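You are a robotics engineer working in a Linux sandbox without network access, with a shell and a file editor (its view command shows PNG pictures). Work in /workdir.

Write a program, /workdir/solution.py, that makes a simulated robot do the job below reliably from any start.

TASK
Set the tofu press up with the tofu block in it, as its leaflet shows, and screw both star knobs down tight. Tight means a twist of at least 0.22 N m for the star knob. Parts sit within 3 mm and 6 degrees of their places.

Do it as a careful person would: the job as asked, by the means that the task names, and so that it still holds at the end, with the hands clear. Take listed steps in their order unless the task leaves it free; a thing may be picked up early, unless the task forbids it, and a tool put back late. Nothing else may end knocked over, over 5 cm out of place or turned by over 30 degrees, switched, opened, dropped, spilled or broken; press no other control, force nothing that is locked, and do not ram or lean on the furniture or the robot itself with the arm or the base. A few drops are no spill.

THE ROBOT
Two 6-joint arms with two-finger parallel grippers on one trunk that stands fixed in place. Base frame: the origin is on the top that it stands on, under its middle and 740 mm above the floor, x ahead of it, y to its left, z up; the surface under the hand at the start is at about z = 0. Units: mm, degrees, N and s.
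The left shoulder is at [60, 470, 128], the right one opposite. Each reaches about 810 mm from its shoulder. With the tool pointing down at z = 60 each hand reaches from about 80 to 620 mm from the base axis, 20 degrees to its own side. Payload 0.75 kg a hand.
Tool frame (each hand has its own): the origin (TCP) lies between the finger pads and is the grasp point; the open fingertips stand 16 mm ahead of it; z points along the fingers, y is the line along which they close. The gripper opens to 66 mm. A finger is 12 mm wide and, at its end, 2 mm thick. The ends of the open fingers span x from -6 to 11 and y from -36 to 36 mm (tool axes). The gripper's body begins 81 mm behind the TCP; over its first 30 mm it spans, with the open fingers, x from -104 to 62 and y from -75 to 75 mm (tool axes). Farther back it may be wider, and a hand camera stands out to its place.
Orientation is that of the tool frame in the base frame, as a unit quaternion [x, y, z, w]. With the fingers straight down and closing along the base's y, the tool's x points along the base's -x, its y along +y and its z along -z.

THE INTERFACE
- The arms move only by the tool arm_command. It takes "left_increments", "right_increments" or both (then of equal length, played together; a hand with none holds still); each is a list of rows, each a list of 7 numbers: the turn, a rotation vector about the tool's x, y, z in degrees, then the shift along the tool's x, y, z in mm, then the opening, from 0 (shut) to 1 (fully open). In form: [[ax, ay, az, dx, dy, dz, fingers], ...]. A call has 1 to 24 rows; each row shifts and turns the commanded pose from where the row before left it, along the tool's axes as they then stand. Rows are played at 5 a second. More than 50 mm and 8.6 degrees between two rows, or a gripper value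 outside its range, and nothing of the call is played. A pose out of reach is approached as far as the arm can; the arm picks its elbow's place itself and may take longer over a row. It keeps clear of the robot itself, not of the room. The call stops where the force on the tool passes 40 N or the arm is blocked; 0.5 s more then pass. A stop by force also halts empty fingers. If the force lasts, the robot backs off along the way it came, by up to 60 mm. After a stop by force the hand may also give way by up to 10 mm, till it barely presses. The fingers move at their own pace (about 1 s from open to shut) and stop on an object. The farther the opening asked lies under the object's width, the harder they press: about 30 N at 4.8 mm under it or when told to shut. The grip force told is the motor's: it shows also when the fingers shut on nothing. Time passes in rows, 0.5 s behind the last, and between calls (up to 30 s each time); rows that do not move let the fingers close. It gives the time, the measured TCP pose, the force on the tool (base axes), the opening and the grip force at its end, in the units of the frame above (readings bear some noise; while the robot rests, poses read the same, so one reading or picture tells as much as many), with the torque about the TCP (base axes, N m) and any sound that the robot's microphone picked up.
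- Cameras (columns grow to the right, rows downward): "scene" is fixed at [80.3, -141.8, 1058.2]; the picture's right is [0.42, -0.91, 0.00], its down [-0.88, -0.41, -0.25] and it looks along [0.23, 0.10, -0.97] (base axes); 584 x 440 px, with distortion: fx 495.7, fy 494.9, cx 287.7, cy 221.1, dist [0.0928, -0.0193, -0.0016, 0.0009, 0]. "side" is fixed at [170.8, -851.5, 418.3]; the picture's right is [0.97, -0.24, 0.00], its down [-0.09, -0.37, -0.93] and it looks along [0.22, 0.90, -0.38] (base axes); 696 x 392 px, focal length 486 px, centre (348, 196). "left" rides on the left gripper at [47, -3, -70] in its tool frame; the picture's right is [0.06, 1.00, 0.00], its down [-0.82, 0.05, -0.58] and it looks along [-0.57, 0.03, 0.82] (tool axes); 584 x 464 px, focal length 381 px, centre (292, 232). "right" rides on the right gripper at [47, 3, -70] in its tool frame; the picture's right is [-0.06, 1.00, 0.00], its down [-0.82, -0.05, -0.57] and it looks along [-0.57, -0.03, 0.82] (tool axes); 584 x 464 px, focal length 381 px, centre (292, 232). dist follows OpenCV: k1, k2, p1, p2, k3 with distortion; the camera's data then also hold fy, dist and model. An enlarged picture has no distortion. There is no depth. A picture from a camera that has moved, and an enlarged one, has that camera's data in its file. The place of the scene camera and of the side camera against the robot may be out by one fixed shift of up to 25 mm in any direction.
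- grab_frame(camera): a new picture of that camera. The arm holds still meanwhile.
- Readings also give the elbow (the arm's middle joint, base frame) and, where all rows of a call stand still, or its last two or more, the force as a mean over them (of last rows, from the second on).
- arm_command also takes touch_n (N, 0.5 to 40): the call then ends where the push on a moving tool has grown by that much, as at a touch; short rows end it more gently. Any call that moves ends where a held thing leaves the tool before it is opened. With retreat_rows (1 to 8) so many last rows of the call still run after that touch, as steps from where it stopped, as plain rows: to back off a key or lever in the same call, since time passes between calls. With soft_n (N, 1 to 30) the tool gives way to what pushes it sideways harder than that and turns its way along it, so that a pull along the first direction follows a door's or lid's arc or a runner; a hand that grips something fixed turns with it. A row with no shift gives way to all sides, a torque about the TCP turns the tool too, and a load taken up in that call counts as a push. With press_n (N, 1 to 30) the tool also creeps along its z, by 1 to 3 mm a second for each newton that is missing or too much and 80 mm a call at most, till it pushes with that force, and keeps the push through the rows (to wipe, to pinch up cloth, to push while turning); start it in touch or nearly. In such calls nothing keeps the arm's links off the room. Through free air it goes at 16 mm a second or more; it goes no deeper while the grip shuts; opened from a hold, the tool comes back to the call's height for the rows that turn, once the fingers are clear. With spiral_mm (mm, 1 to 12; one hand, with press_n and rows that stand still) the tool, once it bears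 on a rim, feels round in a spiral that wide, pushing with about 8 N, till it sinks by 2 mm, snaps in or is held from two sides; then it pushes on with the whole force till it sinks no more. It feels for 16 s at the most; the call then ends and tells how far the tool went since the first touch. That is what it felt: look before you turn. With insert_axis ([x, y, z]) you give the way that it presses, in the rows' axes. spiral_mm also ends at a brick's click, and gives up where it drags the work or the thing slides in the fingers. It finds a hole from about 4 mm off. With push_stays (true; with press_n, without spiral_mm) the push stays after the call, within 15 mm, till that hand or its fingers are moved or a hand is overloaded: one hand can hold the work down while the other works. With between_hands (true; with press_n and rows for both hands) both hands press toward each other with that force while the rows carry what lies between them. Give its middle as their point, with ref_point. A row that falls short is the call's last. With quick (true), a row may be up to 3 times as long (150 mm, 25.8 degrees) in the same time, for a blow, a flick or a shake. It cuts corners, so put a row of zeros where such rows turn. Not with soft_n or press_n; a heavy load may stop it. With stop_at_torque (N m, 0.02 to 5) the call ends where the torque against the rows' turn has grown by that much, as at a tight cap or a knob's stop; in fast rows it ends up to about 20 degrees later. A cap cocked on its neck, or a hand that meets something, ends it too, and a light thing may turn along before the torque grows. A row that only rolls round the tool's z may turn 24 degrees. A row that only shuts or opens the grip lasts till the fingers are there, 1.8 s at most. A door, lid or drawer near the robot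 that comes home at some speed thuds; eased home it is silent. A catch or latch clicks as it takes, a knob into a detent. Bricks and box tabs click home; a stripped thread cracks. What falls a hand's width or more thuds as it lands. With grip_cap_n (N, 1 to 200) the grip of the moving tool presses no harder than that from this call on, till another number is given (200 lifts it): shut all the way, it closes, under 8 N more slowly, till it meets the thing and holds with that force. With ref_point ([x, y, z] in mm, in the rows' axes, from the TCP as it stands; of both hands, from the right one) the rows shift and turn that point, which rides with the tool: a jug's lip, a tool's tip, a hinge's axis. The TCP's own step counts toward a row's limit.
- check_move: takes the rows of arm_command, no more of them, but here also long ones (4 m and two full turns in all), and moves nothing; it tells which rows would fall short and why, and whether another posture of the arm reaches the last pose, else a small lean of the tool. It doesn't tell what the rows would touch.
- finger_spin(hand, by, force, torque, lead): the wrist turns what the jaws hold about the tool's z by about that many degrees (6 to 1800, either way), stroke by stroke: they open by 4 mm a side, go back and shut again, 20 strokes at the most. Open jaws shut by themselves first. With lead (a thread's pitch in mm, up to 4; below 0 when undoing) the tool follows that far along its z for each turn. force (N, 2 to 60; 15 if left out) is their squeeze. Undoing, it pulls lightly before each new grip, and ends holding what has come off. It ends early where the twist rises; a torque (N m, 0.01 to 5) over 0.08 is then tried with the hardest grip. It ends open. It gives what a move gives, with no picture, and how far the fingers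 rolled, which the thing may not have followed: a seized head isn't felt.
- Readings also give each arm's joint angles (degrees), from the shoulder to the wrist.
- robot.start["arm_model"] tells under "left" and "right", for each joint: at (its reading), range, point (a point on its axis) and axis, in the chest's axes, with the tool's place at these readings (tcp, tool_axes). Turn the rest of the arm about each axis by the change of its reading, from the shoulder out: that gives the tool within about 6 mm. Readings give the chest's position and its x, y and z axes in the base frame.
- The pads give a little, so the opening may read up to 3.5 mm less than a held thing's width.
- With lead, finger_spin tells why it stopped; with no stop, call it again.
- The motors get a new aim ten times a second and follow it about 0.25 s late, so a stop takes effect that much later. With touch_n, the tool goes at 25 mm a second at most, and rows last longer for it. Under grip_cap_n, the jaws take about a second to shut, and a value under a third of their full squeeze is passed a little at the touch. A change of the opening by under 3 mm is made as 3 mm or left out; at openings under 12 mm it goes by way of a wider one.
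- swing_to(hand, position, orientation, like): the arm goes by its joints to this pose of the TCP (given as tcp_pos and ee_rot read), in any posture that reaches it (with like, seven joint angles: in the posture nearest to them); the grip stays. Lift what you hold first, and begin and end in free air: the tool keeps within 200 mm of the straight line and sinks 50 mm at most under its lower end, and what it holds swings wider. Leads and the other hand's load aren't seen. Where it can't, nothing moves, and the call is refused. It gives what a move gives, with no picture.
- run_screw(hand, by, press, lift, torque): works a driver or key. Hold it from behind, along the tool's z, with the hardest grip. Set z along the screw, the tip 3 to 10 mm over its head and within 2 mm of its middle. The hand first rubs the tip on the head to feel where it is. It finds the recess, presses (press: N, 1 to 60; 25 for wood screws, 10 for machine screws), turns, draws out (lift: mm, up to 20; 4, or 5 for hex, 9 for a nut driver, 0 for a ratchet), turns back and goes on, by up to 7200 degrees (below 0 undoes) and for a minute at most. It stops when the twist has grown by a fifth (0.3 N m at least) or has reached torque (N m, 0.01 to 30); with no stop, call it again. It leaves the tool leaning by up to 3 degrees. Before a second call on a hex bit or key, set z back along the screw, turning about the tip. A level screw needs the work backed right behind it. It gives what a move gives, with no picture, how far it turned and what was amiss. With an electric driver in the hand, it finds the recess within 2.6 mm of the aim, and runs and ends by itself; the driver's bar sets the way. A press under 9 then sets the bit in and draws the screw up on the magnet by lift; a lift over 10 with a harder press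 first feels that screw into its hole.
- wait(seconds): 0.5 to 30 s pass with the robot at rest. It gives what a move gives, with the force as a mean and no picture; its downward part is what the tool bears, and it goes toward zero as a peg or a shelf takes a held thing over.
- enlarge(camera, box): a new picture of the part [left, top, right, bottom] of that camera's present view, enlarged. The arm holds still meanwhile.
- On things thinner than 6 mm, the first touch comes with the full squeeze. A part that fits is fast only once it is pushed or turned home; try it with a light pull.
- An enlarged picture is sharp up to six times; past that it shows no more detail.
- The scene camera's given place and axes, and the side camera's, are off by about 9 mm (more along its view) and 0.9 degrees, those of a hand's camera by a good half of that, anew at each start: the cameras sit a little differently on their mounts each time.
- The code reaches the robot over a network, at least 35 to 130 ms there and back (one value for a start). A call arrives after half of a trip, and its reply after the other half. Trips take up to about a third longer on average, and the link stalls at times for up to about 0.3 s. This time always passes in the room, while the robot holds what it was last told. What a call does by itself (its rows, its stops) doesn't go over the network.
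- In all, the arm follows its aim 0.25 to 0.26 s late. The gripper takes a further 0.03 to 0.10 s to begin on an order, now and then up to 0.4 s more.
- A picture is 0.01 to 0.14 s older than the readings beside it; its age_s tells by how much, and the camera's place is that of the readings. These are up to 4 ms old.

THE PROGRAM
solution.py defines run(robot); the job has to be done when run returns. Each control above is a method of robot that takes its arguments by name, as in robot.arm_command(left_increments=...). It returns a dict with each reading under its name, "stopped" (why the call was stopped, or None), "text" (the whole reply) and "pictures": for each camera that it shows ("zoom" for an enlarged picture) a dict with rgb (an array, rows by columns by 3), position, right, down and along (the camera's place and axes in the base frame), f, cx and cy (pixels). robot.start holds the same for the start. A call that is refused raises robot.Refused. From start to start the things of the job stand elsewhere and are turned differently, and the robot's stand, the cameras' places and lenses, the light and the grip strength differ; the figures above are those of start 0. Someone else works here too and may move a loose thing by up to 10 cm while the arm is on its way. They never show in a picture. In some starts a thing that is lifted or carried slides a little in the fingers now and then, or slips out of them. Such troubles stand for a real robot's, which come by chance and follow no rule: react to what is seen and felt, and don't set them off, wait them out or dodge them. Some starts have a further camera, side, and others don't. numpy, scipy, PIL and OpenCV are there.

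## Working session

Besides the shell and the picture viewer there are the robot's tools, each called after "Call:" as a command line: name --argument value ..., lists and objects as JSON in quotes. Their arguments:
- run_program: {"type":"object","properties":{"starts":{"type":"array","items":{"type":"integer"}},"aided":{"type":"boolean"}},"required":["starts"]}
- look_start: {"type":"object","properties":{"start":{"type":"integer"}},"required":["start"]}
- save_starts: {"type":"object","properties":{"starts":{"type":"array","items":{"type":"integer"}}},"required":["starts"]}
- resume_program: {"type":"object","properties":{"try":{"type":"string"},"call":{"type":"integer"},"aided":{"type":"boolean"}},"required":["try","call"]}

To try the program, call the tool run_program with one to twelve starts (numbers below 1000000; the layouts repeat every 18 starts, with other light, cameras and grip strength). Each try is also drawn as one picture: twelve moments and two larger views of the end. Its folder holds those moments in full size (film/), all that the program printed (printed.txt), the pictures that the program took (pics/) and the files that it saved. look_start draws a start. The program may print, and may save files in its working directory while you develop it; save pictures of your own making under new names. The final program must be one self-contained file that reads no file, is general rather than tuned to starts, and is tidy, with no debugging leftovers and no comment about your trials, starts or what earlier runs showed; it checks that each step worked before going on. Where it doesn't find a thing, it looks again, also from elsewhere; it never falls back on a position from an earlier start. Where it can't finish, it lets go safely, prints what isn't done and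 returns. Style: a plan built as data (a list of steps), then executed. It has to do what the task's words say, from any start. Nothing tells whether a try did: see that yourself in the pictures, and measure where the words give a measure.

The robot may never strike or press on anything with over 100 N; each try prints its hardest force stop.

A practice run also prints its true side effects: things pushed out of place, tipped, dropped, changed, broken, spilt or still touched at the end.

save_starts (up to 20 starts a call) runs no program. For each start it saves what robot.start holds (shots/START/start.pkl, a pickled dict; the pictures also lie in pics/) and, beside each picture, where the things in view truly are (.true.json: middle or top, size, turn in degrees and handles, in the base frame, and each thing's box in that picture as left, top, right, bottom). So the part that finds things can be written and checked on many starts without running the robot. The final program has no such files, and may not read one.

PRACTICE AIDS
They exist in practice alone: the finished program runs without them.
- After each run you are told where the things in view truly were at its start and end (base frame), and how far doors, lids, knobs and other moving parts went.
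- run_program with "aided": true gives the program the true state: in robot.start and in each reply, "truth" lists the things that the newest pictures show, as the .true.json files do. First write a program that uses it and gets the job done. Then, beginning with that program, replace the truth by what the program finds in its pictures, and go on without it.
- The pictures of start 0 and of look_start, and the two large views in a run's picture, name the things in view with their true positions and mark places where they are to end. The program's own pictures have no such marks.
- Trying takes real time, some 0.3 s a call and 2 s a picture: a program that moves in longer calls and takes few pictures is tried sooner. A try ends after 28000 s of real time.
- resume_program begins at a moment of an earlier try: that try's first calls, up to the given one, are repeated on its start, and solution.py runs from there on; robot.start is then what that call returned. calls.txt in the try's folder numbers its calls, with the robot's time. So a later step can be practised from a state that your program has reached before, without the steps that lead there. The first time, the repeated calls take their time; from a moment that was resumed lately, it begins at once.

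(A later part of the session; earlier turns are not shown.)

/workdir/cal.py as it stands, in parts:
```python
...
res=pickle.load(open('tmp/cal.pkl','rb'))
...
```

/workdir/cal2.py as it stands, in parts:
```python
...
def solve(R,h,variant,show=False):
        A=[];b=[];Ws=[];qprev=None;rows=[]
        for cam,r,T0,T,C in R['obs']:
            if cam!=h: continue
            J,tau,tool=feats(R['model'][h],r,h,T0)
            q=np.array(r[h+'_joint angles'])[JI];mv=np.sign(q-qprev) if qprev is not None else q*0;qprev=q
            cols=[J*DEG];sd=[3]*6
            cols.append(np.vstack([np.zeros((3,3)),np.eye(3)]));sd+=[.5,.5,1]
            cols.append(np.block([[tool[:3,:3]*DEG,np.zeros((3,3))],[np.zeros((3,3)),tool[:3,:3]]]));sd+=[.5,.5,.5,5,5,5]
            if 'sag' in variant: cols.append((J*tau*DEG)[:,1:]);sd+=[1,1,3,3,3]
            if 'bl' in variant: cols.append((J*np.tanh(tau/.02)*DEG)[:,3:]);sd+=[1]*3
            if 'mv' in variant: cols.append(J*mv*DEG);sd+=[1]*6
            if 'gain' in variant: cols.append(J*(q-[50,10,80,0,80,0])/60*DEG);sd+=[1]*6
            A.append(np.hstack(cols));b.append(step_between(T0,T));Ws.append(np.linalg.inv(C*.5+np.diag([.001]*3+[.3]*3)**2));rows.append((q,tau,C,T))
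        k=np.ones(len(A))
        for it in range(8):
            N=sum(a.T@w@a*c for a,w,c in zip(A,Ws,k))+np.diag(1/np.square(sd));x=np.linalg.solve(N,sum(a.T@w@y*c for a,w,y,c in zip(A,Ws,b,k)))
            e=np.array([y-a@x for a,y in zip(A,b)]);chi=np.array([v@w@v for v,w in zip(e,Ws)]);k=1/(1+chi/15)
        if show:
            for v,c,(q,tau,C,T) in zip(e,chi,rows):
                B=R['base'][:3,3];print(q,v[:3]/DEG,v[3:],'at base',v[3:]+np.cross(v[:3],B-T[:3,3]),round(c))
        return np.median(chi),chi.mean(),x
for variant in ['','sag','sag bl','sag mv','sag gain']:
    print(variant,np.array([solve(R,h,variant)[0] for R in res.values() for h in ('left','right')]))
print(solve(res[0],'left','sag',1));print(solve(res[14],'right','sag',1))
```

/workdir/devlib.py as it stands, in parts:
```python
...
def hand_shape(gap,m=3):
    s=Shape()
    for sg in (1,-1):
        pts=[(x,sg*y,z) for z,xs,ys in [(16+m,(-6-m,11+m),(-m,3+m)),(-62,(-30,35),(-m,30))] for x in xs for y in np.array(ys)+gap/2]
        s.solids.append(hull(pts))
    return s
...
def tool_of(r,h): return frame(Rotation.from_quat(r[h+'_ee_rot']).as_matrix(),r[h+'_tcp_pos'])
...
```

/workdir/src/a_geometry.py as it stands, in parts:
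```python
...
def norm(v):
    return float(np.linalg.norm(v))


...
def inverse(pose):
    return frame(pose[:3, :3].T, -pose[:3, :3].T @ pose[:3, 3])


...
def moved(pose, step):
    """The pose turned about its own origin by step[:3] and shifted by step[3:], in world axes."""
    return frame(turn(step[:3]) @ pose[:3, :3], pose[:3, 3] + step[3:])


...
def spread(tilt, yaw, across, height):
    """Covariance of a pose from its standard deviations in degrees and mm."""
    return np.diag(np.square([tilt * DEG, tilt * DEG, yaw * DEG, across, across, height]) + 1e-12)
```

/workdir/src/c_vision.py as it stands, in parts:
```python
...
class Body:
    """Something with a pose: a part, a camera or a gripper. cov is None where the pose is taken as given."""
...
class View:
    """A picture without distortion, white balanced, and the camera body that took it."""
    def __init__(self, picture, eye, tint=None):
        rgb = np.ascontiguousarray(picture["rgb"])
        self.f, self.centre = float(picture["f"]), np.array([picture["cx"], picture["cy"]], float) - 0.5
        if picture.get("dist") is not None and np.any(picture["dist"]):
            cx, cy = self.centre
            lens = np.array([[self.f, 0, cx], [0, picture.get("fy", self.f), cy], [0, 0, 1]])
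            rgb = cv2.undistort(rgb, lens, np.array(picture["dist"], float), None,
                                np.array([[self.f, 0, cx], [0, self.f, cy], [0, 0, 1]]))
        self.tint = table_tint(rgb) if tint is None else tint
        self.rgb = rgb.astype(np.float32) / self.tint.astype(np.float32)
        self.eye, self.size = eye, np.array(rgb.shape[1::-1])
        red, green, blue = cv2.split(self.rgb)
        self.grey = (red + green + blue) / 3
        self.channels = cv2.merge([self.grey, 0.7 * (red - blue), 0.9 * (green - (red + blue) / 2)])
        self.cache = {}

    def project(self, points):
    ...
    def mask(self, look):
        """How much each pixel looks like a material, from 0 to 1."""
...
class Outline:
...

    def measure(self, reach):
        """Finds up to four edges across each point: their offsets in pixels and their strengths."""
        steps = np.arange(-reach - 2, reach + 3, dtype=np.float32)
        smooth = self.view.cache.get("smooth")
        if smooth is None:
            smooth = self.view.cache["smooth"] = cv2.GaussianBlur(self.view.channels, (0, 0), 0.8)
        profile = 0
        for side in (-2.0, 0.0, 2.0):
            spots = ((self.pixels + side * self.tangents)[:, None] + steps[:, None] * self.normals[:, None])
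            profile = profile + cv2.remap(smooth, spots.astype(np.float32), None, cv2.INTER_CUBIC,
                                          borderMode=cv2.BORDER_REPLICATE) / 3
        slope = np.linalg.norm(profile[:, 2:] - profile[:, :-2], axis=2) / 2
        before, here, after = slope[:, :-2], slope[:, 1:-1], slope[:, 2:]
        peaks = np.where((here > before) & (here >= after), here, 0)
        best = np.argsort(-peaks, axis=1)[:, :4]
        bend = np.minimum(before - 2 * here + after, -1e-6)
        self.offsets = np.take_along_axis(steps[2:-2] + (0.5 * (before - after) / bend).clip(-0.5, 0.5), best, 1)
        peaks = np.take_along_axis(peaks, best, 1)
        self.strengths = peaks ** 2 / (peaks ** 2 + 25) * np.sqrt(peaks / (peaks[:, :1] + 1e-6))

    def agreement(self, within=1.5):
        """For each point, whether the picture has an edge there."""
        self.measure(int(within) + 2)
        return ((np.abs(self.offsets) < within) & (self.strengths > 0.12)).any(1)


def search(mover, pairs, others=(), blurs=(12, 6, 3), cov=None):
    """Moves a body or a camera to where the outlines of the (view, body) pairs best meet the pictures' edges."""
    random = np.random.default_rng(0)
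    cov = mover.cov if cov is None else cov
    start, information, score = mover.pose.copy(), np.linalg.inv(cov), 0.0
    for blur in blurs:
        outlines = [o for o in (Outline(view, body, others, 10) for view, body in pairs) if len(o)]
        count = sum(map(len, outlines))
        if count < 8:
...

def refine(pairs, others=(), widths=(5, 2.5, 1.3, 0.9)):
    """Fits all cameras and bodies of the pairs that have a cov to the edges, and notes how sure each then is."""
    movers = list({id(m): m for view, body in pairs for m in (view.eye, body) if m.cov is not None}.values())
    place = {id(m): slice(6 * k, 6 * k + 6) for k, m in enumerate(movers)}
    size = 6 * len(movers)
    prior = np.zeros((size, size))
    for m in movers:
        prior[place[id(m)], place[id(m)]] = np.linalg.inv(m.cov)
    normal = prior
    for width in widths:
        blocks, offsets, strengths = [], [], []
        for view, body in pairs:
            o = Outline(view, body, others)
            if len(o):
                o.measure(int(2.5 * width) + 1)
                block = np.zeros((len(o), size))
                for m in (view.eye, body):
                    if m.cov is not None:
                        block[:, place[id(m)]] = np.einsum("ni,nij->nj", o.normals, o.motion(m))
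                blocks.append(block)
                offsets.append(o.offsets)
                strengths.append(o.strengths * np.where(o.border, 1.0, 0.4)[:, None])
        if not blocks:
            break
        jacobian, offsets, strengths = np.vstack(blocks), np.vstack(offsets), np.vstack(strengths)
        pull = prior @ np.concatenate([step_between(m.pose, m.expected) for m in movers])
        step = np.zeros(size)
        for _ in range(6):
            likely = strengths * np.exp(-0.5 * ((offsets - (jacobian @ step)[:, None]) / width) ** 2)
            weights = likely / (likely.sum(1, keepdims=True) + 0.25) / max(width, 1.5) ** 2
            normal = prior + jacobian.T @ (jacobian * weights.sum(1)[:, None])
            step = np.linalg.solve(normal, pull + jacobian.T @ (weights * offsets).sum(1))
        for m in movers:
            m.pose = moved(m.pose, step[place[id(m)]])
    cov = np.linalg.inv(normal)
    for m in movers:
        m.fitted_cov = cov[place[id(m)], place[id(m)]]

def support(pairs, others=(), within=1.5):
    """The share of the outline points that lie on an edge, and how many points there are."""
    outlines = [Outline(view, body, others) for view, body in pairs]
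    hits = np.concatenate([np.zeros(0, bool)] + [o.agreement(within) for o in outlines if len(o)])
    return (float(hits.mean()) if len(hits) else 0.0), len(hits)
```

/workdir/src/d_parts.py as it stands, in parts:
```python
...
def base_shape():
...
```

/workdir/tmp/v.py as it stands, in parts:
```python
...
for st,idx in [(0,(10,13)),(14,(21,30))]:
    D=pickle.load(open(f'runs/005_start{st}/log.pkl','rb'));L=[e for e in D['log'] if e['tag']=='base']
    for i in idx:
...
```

View /workdir/tmp/a.png

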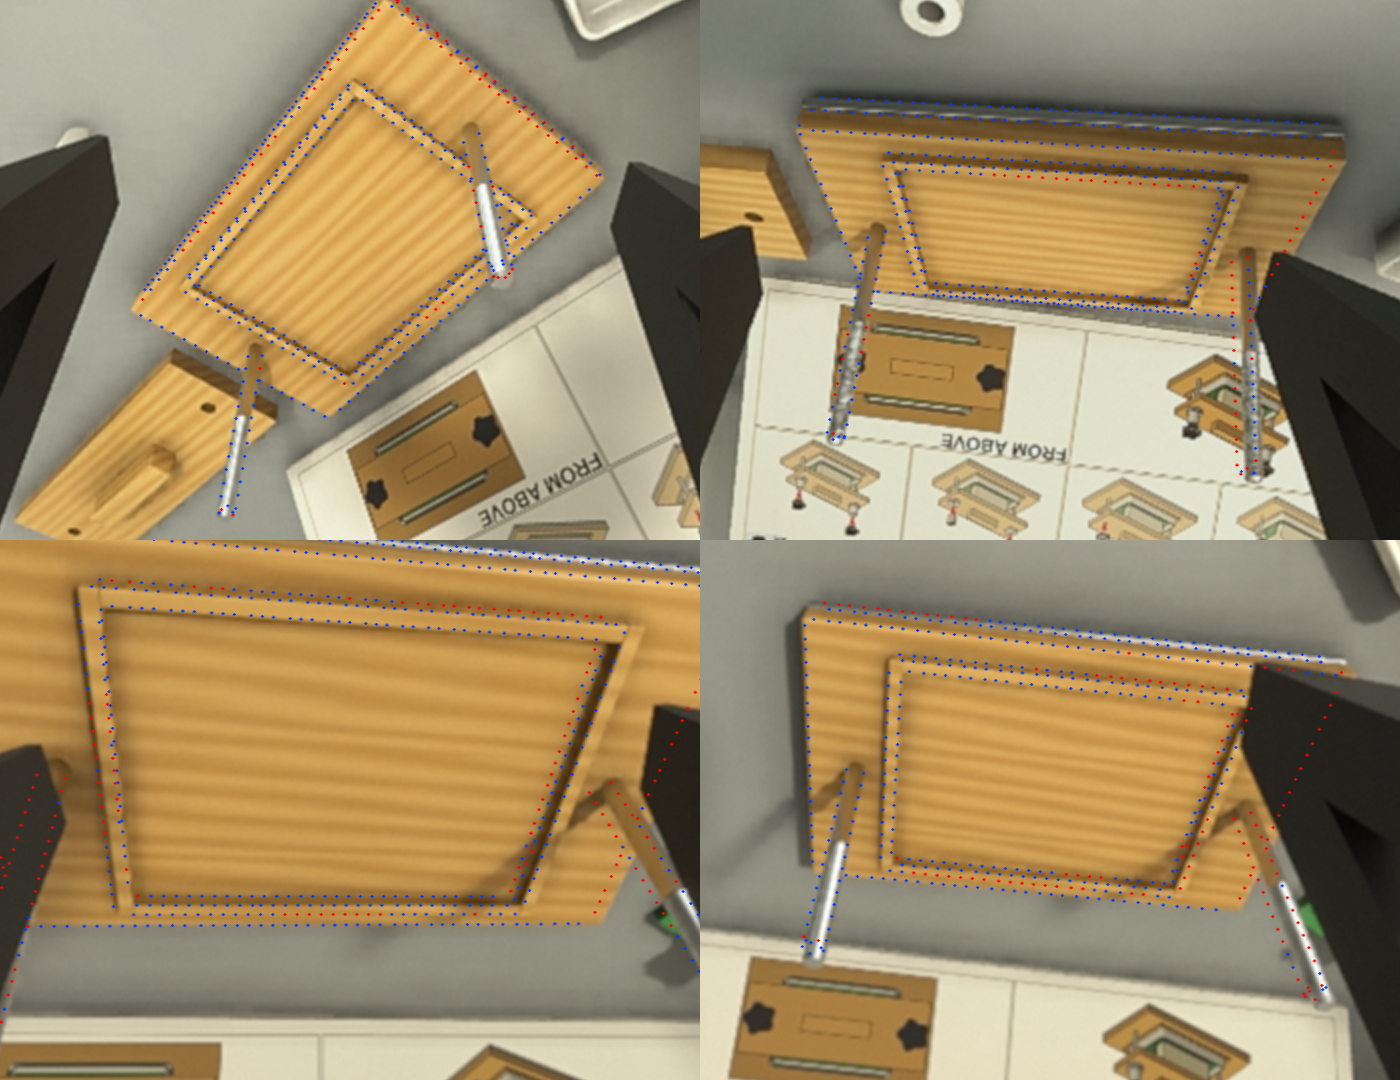

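```bash
cd /workdir; python3 - <<'E'
s=open('src/c_vision.py').read()
i=s.index("    def measure(self, reach):");j=s.index("def search(")
s=s[:i]+'''    def measure(self, reach):
        """Finds up to four edges across each point: their offsets in pixels and their strengths."""
        span = max(reach, 9) + 2
        steps = np.arange(-span, span + 1, dtype=np.float32)
        spots = [((self.pixels + side * self.tangents)[:, None] + steps[:, None] * self.normals[:, None])
                 .astype(np.float32) for side in (0.0, -2.0, 2.0)]
        profile = sum(cv2.remap(self.view.smooth, s, None, cv2.INTER_CUBIC, borderMode=cv2.BORDER_REPLICATE)
                      for s in spots) / 3
        slope = np.linalg.norm(profile[:, 2:] - profile[:, :-2], axis=2) / 2
        grain = 2.0 + 2.5 * np.percentile(slope, 35, axis=1, keepdims=True).clip(0, 3)
        before, here, after = slope[:, :-2], slope[:, 1:-1], slope[:, 2:]
        peaks = np.where((here > before) & (here >= after) & (np.abs(steps[2:-2]) <= reach), here, 0)
        strengths = peaks ** 2 / (peaks ** 2 + grain ** 2) * np.sqrt(peaks / (here.max(1, keepdims=True) + 1e-6))
        self.telling = np.zeros(len(self), bool)
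        for look in {WOOD, GREEN, DARK} & set(self.looks):
            material = cv2.remap(self.view.mask(look), spots[0], None, cv2.INTER_LINEAR, borderMode=cv2.BORDER_REPLICATE)
            drop = (material[:, :-4] - material[:, 4:]).clip(0, 0.6) / 0.6
            telling = (self.looks == look) & (drop.max(1) > 0.6)
            strengths[telling] = (drop * (0.3 + strengths) * (peaks > 0))[telling].clip(0, 1)
            self.telling |= telling
        best = np.argsort(-strengths, axis=1)[:, :4]
        bend = np.minimum(before - 2 * here + after, -1e-6)
        self.offsets = np.take_along_axis(steps[2:-2] + (0.5 * (before - after) / bend).clip(-0.5, 0.5), best, 1)
        self.strengths = np.take_along_axis(strengths, best, 1)

    def agreement(self, within=1.5):
        """For each point, whether the picture has an edge there."""
        self.measure(int(within) + 2)
        return ((np.abs(self.offsets) < within) & (self.strengths > 0.2)).any(1)


'''+s[j:]
s=s.replace("        self.cache = {}\n","        self.smooth = cv2.GaussianBlur(self.channels, (0, 0), 0.8)\n        self.cache = {}\n")
s=s.replace("        blocks, offsets, strengths = [], [], []","        blocks, offsets, strengths, trust = [], [], [], []")
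s=s.replace("                strengths.append(o.strengths * np.where(o.border, 1.0, 0.4)[:, None])","                strengths.append(o.strengths)\n                trust.append(np.where(o.telling, 1.0, np.where(o.border, 1.0, 0.4) * min(1.0, 1.5 / width)))")
s=s.replace("jacobian, offsets, strengths = np.vstack(blocks), np.vstack(offsets), np.vstack(strengths)","jacobian, offsets, strengths = np.vstack(blocks), np.vstack(offsets), np.vstack(strengths)\n        trust = np.concatenate(trust)[:, None] / np.clip(width, 1.5, 3) ** 2")
s=s.replace("+ 0.25) / max(width, 1.5) ** 2","+ 0.15) * trust")
s=s.replace("widths=(5, 2.5, 1.3, 0.9)","widths=(6, 4, 2.5, 1.5, 1.0)")
open('src/c_vision.py','w').write(s)
E
python3 fit1.py; sed -i 's/^print(solve(res\[0\].*/print(solve(res[14],"right","sag",1))/; s/solve(R,h,variant)\[0\]/solve(R,h,variant)[1]/' cal2.py; python3 cal2.py
```

```text
0 [0.72 0.81 0.87]
7 [0.7  0.83 0.87]
14 [0.69 0.76 0.81]
22 [0.79 0.82 0.87]
 [ 57.05  19.23  15.02 100.97  20.93  23.48  24.86  23.43]
sag [54.55 13.49 13.46 89.25 20.56 22.88 23.69 22.8 ]
sag bl [54.52 13.01 13.45 88.97 20.39 22.66 23.13 22.56]
sag mv [46.34 10.11 13.04 85.45 19.25 22.01 23.2  20.8 ]
sag gain [50.28 10.46 12.69 88.68 19.49 22.15 22.91 22.19]
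[ 28.1  26.   67.6  27.8  83.4 -92.9] [-0.56 -0.1   0.21] [1.9  0.75 4.94] at base [ 1.29 -1.95  1.97] 29
[ 71.1  12.3  76.3 -10.6  79.3  25.9] [ 0.09 -0.18  0.15] [ 0.    0.02 -1.09] at base [ 0.53  0.76 -0.47] 7
[ 82.7   2.7  88.1 -17.1  75.1  49.3] [ 0.05 -0.53  0.04] [-2.53 -1.11 -2.52] at base [-0.12 -0.7  -0.43] 18
[ 47.4 -19.4 127.8  23.6  37.5 -39.3] [ 0.02  0.34 -0.02] [ 1.1  -0.39  1.72] at base [ 0.01 -0.37  1.26] 19
[ 80.7   2.3  95.  -13.4  70.9  46.9] [-0.49  0.27 -0.13] [-1.96 -0.92  4.3 ] at base [-2.76 -3.54  1.94] 75
[73.9 26.1 65.8 -8.5 75.3 56.7] [ 0.27 -0.74 -0.11] [-1.51  0.41 -2.57] at base [ 1.4   1.14 -0.47] 61
[ 57.3  24.9  63.6   5.9  86.  -24. ] [0.05 0.02 0.1 ] [-0.09  0.18 -0.33] at base [-0.4   0.41 -0.22] 4
[ 51.   23.6  60.3  11.9  93.8 -40. ] [-0.09 -0.12  0.03] [-0.68  0.22  0.39] at base [-0.19 -0.2   0.1 ] 4
[ 55.4 -10.  105.4  -0.6  61.3 -17.2] [0.09 0.32 0.03] [ 1.42 -0.49 -0.12] at base [-0.19 -0.01 -0.11] 10
[75.4 -3.2 88.4 -9.2 78.6 29.4] [-0.61  0.49 -0.5 ] [-0.76  2.38  5.63] at base [-1.85 -2.64  2.05] 42
[ 42.6  18.2  65.2  10.3  93.5 -60.3] [-0.04 -0.21 -0.05] [-0.77 -0.47  0.54] at base [ 0.48 -0.62  0.17] 6
[62.7 29.1 57.1  7.6 91.4 10.8] [-0.09  0.01  0.01] [0.22 0.82 0.49] at base [0.17 0.43 0.31] 2
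[ 43.9   9.4  81.   16.6  83.4 -48. ] [-0.1  -0.02  0.01] [-0.46 -0.16  0.12] at base [-0.43 -0.63 -0.31] 3
[ 49.6 -17.2 114.6   8.9  55.4 -27.6] [0.1  0.36 0.01] [ 1.8  -0.03  0.2 ] at base [0.14 0.41 0.17] 14
[ 81.2  24.9  52.4 -10.4  99.5  62.7] [-0.12  1.24  0.25] [5.69 0.47 7.91] at base [-1.24  0.71  3.41] 57
[ 60.   16.6  61.7  -3.  103.  -12.1] [0.15 0.03 0.19] [ 1.42 -0.92 -1.61] at base [ 0.58  0.14 -1.13] 15
(np.float64(14.14630483662797), np.float64(22.879139212149575), array([-1.47,  0.88, -0.66,  2.93,  2.91,  3.21,  0.36, -0.59,  0.03,  0.13,  0.42,  0.1 , -5.57, -2.2 ,  5.98, -0.02, -0.06, -0.39, -0.16, -2.06]))
```

```bash
cd /workdir; cat > cal3.py <<'E'
src=open('cal2.py').read();exec(src[:src.index("for variant in")].replace("return np.median(chi),chi.mean(),x","return np.median(chi),chi.mean(),x,[a@x for a in A]"))
for st,R in res.items():
    D=pickle.load(open(f'runs/005_start{st}/log.pkl','rb'));L=[e for e in D['log'] if e['tag']=='base']
    assert len(L)==len(R['obs'])
    b=Body(base_shape(),R['base']);V=[View(e['pic'],None) for e in L]
    for it in range(3):
      sup=[]
      for h in ('left','right'):
        pred=solve(R,h,'sag')[3];idx=[i for i,o in enumerate(R['obs']) if o[0]==h]
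        for i,p in zip(idx,pred):
            cam,r,T0,T,C=R['obs'][i];v=V[i];v.eye=Body(None,T)
            hand=Body(hand_shape(66,8),T@inverse(T0)@tool_of(r,h));s0=support([(v,b)],[hand],1)[0]
            v.eye=Body(None,moved(T0,p),spread(1,1,5,5))
            refine([(v,b)],[hand],(2,1.5,1,1,.8));sup.append((s0,support([(v,b)],[hand],1)[0]))
            R['obs'][i]=(cam,r,T0,v.eye.pose,v.eye.fitted_cov)
      print(st,np.mean(sup,0),np.min(sup,0))
for variant in ['','sag','sag bl','sag mv','sag gain']:
    print(variant,np.array([solve(R,h,variant)[1] for R in res.values() for h in ('left','right')]))
solve(res[14],'right','sag',1)
for R in res.values():
    for h in ('left','right'): print(solve(R,h,'sag mv')[2])
pickle.dump(res,open('tmp/cal_b.pkl','wb'))
E
python3 cal3.py
```

```text
0 [0.78 0.78] [0.61 0.62]
0 [0.78 0.78] [0.61 0.58]
0 [0.78 0.79] [0.61 0.64]
7 [0.79 0.81] [0.6  0.61]
7 [0.81 0.81] [0.61 0.65]
7 [0.81 0.81] [0.65 0.65]
14 [0.73 0.73] [0.5  0.51]
14 [0.73 0.73] [0.51 0.51]
14 [0.73 0.73] [0.51 0.54]
22 [0.8  0.79] [0.66 0.64]
22 [0.79 0.8 ] [0.64 0.65]
22 [0.79 0.79] [0.65 0.65]
 [22.66 24.64  7.24 24.21 14.55 25.45 16.58 21.07]
sag [21.51 19.47  5.9  21.27 14.29 24.84 15.65 20.56]
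sag bl [21.49 19.12  5.83 20.96 14.18 24.8  15.17 20.4 ]
sag mv [17.31 17.58  5.37 21.2  13.24 24.88 15.02 18.13]
sag gain [18.27 16.55  5.4  21.14 13.23 24.31 14.94 20.41]
[ 28.1  26.   67.6  27.8  83.4 -92.9] [-0.31  0.08  0.17] [1.65 0.69 2.35] at base [ 0.53 -0.93  1.08] 10
[ 71.1  12.3  76.3 -10.6  79.3  25.9] [ 0.05 -0.3   0.19] [-0.34  0.1  -1.33] at base [ 0.64  0.77 -0.53] 10
[ 82.7   2.7  88.1 -17.1  75.1  49.3] [-0.07 -0.68  0.03] [-3.32 -0.55 -2.41] at base [-0.13 -0.77 -0.05] 27
[ 47.4 -19.4 127.8  23.6  37.5 -39.3] [ 0.07  0.32 -0.  ] [ 0.98 -0.36  1.28] at base [-0.17 -0.11  1.13] 16
[ 80.7   2.3  95.  -13.4  70.9  46.9] [-0.3  -0.25  0.04] [-2.99 -1.87  1.15] at base [-2.01 -3.    1.23] 71
[73.9 26.1 65.8 -8.5 75.3 56.7] [0.27 1.86 0.18] [6.12 1.59 7.97] at base [-1.41  3.07  3.75] 162
[ 57.3  24.9  63.6   5.9  86.  -24. ] [0.06 0.   0.09] [-0.15  0.16 -0.49] at base [-0.41  0.45 -0.34] 5
[ 51.   23.6  60.3  11.9  93.8 -40. ] [-0.09 -0.16  0.01] [-0.79  0.13  0.42] at base [-0.08 -0.3   0.11] 5
[ 55.4 -10.  105.4  -0.6  61.3 -17.2] [0.06 0.3  0.01] [ 1.26 -0.41  0.25] at base [-0.19 -0.12  0.11] 7
[75.4 -3.2 88.4 -9.2 78.6 29.4] [ 0.2  -0.07 -0.14] [-1.1  -0.7  -1.62] at base [-0.22 -0.09 -0.73] 8
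[ 42.6  18.2  65.2  10.3  93.5 -60.3] [-0.02 -0.17 -0.06] [-0.56 -0.56  0.37] at base [ 0.52 -0.61  0.12] 5
[62.7 29.1 57.1  7.6 91.4 10.8] [-0.09 -0.05 -0.  ] [-0.07  0.74  0.34] at base [0.15 0.35 0.25] 2
[ 43.9   9.4  81.   16.6  83.4 -48. ] [-0.12 -0.03 -0.  ] [-0.46 -0.25  0.37] at base [-0.31 -0.82 -0.15] 4
[ 49.6 -17.2 114.6   8.9  55.4 -27.6] [0.07 0.38 0.04] [ 1.86 -0.1   0.53] at base [-0.02  0.26  0.34] 14
[ 81.2  24.9  52.4 -10.4  99.5  62.7] [-0.18  0.72  0.2 ] [3.84 0.75 5.07] at base [-0.2   0.52  2.33] 39
[ 60.   16.6  61.7  -3.  103.  -12.1] [0.15 0.03 0.17] [ 1.42 -0.82 -1.52] at base [ 0.68  0.21 -1.04] 14
[ 0.81 -0.13 -1.4  -2.89  0.46  0.74  0.05 -0.2   0.64 -0.28 -0.19 -0.03  2.8  -0.66  1.06 -0.02  0.3   0.76  0.51 -1.4  -0.02 -0.08 -0.14 -0.05 -0.05 -0.15]
[ 0.57 -1.06  3.64 -0.62 -2.43 -0.92 -0.54 -0.18  0.29  0.12  0.37 -0.04  5.19  2.52 -1.63  0.09 -0.75  0.4   1.42 -3.21  0.   -0.04 -0.05 -0.07 -0.03 -0.07]
[-0.62 -0.58 -2.2   2.41 -0.54  0.31 -0.44 -0.03  0.23 -0.19 -0.13  0.06 -6.77 -7.39  7.46  0.06  0.62  0.19 -0.65  2.19  0.03 -0.01 -0.03  0.    0.   -0.01]
[ 1.2   0.5  -2.36 -3.73 -0.21  4.41  0.15  0.36  0.47 -0.28 -0.54  0.1   0.96  2.05  0.25 -0.01  0.53 -0.1  -0.43  0.63  0.03 -0.02  0.01  0.02  0.03 -0.02]
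[-0.35 -0.76 -0.41  1.56 -1.07 -0.42 -0.27  0.47 -0.74  0.09  0.11 -0.03  2.07  4.05 -4.86  0.05  0.17  0.41 -0.14  1.09 -0.02 -0.06 -0.08 -0.01 -0.08 -0.03]
[-1.51  0.77 -0.72  2.98  2.84  3.15  0.45 -0.53  0.43  0.12  0.45  0.09 -5.8  -2.14  6.25 -0.02 -0.01 -0.39 -0.15 -1.77 -0.03 -0.02  0.   -0.06  0.01 -0.02]
[ 1.02  0.5  -0.71 -3.77  1.24 -0.12  0.39  0.01  0.42 -0.33 -0.16 -0.04 -3.93  3.38  5.25 -0.02  0.15  0.36 -0.06  1.88  0.02 -0.01 -0.01 -0.03  0.   -0.09]
[ -0.67   0.     2.34   1.34   0.17  -3.61  -0.18   0.05   0.25   0.04   0.18  -0.11   5.35   0.9  -10.81  -0.02  -0.54  -0.13   0.4   -2.69   0.07  -0.01  -0.06  -0.06
  -0.07   0.05]
```

```bash
cd /workdir && ls && wc -l src/*.py devlib.py exp/*.py cal*.py && cat src/a_geometry.py src/b_shapes.py
```

```text
cal.py
cal2.py
cal3.py
devlib.py
dims.py
dims2.py
exp
fit1.py
mont.py
pics
runs
shots
solution.py
src
start0
tmp
tools_list.py
tools_mont.py
tools_reach.py
   82 src/a_geometry.py
   92 src/b_shapes.py
  267 src/c_vision.py
   81 src/d_parts.py
   68 devlib.py
   35 exp/base0.py
   57 exp/e1.py
   64 exp/e2.py
   36 cal.py
   26 cal2.py
   22 cal3.py
  830 total
import cv2
import numpy as np
from scipy.spatial.transform import Rotation

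X, Y, Z = np.eye(3)
DEG = np.pi / 180


# ---------------------------------------------------------------- geometry

def unit(v):
    v = np.asarray(v, float)
    return v / np.maximum(np.linalg.norm(v, axis=-1, keepdims=True), 1e-9)


def norm(v):
    return float(np.linalg.norm(v))


def turn(vector):
    """Rotation matrix of a rotation vector in radians."""
    return Rotation.from_rotvec(vector).as_matrix()


def turn_of(matrix):
    return Rotation.from_matrix(matrix).as_rotvec()


def frame(rot=None, pos=(0, 0, 0)):
    out = np.eye(4)
    if rot is not None:
        out[:3, :3] = rot
    out[:3, 3] = pos
    return out


def flat(x, y, yaw=0.0, z=0.0):
    return frame(turn(Z * yaw), (x, y, z))


def inverse(pose):
    return frame(pose[:3, :3].T, -pose[:3, :3].T @ pose[:3, 3])


def apply(pose, points):
    return np.asarray(points, float) @ pose[:3, :3].T + pose[:3, 3]


def moved(pose, step):
    """The pose turned about its own origin by step[:3] and shifted by step[3:], in world axes."""
    return frame(turn(step[:3]) @ pose[:3, :3], pose[:3, 3] + step[3:])


def step_between(start, end):
    return np.r_[turn_of(end[:3, :3] @ start[:3, :3].T), end[:3, 3] - start[:3, 3]]


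def shifted(pose, shift):
    return frame(pose[:3, :3], pose[:3, 3] + shift)


def yaw_of(pose):
    return float(np.arctan2(pose[1, 0], pose[0, 0]))


def tilt_of(pose):
    return float(np.arccos(np.clip(pose[2, 2], -1, 1)))


def wrap(angle, period=2 * np.pi):
    return (angle + period / 2) % period - period / 2


def heading(angle):
    return np.array([np.cos(angle), np.sin(angle), 0.0])


def spread(tilt, yaw, across, height):
    """Covariance of a pose from its standard deviations in degrees and mm."""
    return np.diag(np.square([tilt * DEG, tilt * DEG, yaw * DEG, across, across, height]) + 1e-12)


# ---------------------------------------------------------------- shapes

ANY, WOOD, GREEN, BRIGHT, DARK = range(5)


class Shape:
    """A rigid thing as points along its rounded edges, and as convex solids that hide and block."""

    def __init__(self):
        self.rows = np.zeros((0, 16))
        self.solids = []

    def edge(self, points, tangent, face_a, face_b, radius, look, spacing, crease=True):
        rows = np.zeros((len(points), 16))
        rows[:, 0:3], rows[:, 3:6], rows[:, 6:9], rows[:, 9:12] = points, tangent, face_a, face_b
        rows[:, 12:] = radius, look, spacing, crease
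        self.rows = np.vstack([self.rows, rows])

    def line(self, start, end, face_a, face_b, radius, look, crease=True, spacing=1.5):
        start, end = np.asarray(start, float), np.asarray(end, float)
        count = int(norm(end - start) / spacing)
        if count:
            along = (np.arange(count)[:, None] + 0.5) / count
            self.edge(start + along * (end - start), unit(end - start), face_a, face_b, radius, look, spacing, crease)

    def rim(self, points, normals, z, up, radius, look, spacing, crease=True):
        """A level edge along an outline; up is 1 where the level face looks up, -1 where it looks down."""
        self.edge(points - radius * normals + Z * (z - up * radius), np.cross(Z, normals), Z * up, normals,
                  radius, look, spacing, crease)

    def block(self, size, z0, z1, corner=0.0, bevel=0.0, at=(0, 0), look=ANY, edges="tbv", hollow=False, solid=True):
        """An upright block with rounded corners; edges picks its top, bottom and vertical ones."""
        half = np.array([size[0] / 2 - corner, size[1] / 2 - corner, 0])
        middle = np.array([at[0], at[1], 0.0])
        spacing = 1.5 if half.any() else 0.6
        points, normals = [], []
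        for k in range(4):
            out, onward = heading(k * np.pi / 2), heading((k + 1) * np.pi / 2)
            pivot = middle + half * (out + onward)
            length = 2 * abs(half @ onward)
            for s in np.arange(2.0, length - 1.9, spacing):
                points.append(pivot + corner * out - s * onward)
                normals.append(out)
            count = int(corner * np.pi / 2 / spacing) if corner > 2.5 else 0
            for a in (k + (np.arange(count) + 0.5) / max(count, 1)) * np.pi / 2:
                points.append(pivot + corner * heading(a))
                normals.append(heading(a))
            if "v" in edges:
                self.line(pivot + Z * (z0 + bevel + 0.5), pivot + Z * (z1 - bevel - 0.5), out, onward, corner, look,
                          crease=corner < 2.5, spacing=spacing)
        points, normals = np.array(points), np.array(normals) * (-1 if hollow else 1)
        if "t" in edges:
            self.rim(points, normals, z1, 1, bevel, look, spacing)
        if "b" in edges:
            self.rim(points, normals, z0, -1, bevel, look, spacing)
        if solid and not hollow:
            self.solid(size, z0, z1, corner, 0.3 * bevel + 0.15, at)

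    def lathe(self, profile, at=(0, 0), look=ANY, spacing=0.5):
        """A turned surface through (radius, z) points, listed with the material on the left."""
        profile, middle = np.array(profile, float), np.array([at[0], at[1], 0.0])
        faces = unit(np.diff(profile, axis=0))[:, ::-1] * [1, -1]
        for (radius, z), before, after in zip(profile[1:-1], faces[:-1], faces[1:]):
            count = int(2 * np.pi * radius / spacing)
            out = np.array([heading(a) for a in np.arange(count) * 2 * np.pi / count])
            self.edge(middle + radius * out + z * Z, np.cross(Z, out), before[0] * out + before[1] * Z,
                      after[0] * out + after[1] * Z, 0, look, spacing)
        for (radius, z0), (_, z1), face in zip(profile[:-1], profile[1:], faces):
            for k in range(4 if face[0] > 0.999 else 0):
                self.line(middle + Z * (z0 + 0.3), middle + Z * (z1 - 0.3), heading(k * np.pi / 2),
                          heading((k + 1) * np.pi / 2), radius, look, crease=False, spacing=spacing)

    def solid(self, size, z0, z1, corner=0.0, inset=0.15, at=(0, 0)):
        count = 4 if corner < 0.3 else 8 if corner < 0.4 * min(size) else 24
        sides = np.array([heading(a) for a in np.arange(count) * 2 * np.pi / count])
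        reach = np.abs(sides[:, :2]) @ (np.array(size) / 2 - corner) + corner + sides[:, :2] @ np.array(at, float)
        self.solids.append((np.vstack([sides, Z, -Z]), np.r_[reach, z1, -z0] - inset))


def hidden(points, eye, solids):
    """Which of the points cannot be seen from eye; all are given in the solids' frame."""
    out = np.zeros(len(points), bool)
    rays = eye - points
    for normals, reach in solids:
        room = reach - points @ normals.T
        rate = rays @ normals.T
        rate[np.abs(rate) < 1e-9] = 1e-9
        when = room / rate
        out |= np.where(rate < 0, when, 0).max(1).clip(0.002) < np.where(rate > 0, when, 1).min(1).clip(None, 1)
    return out
```

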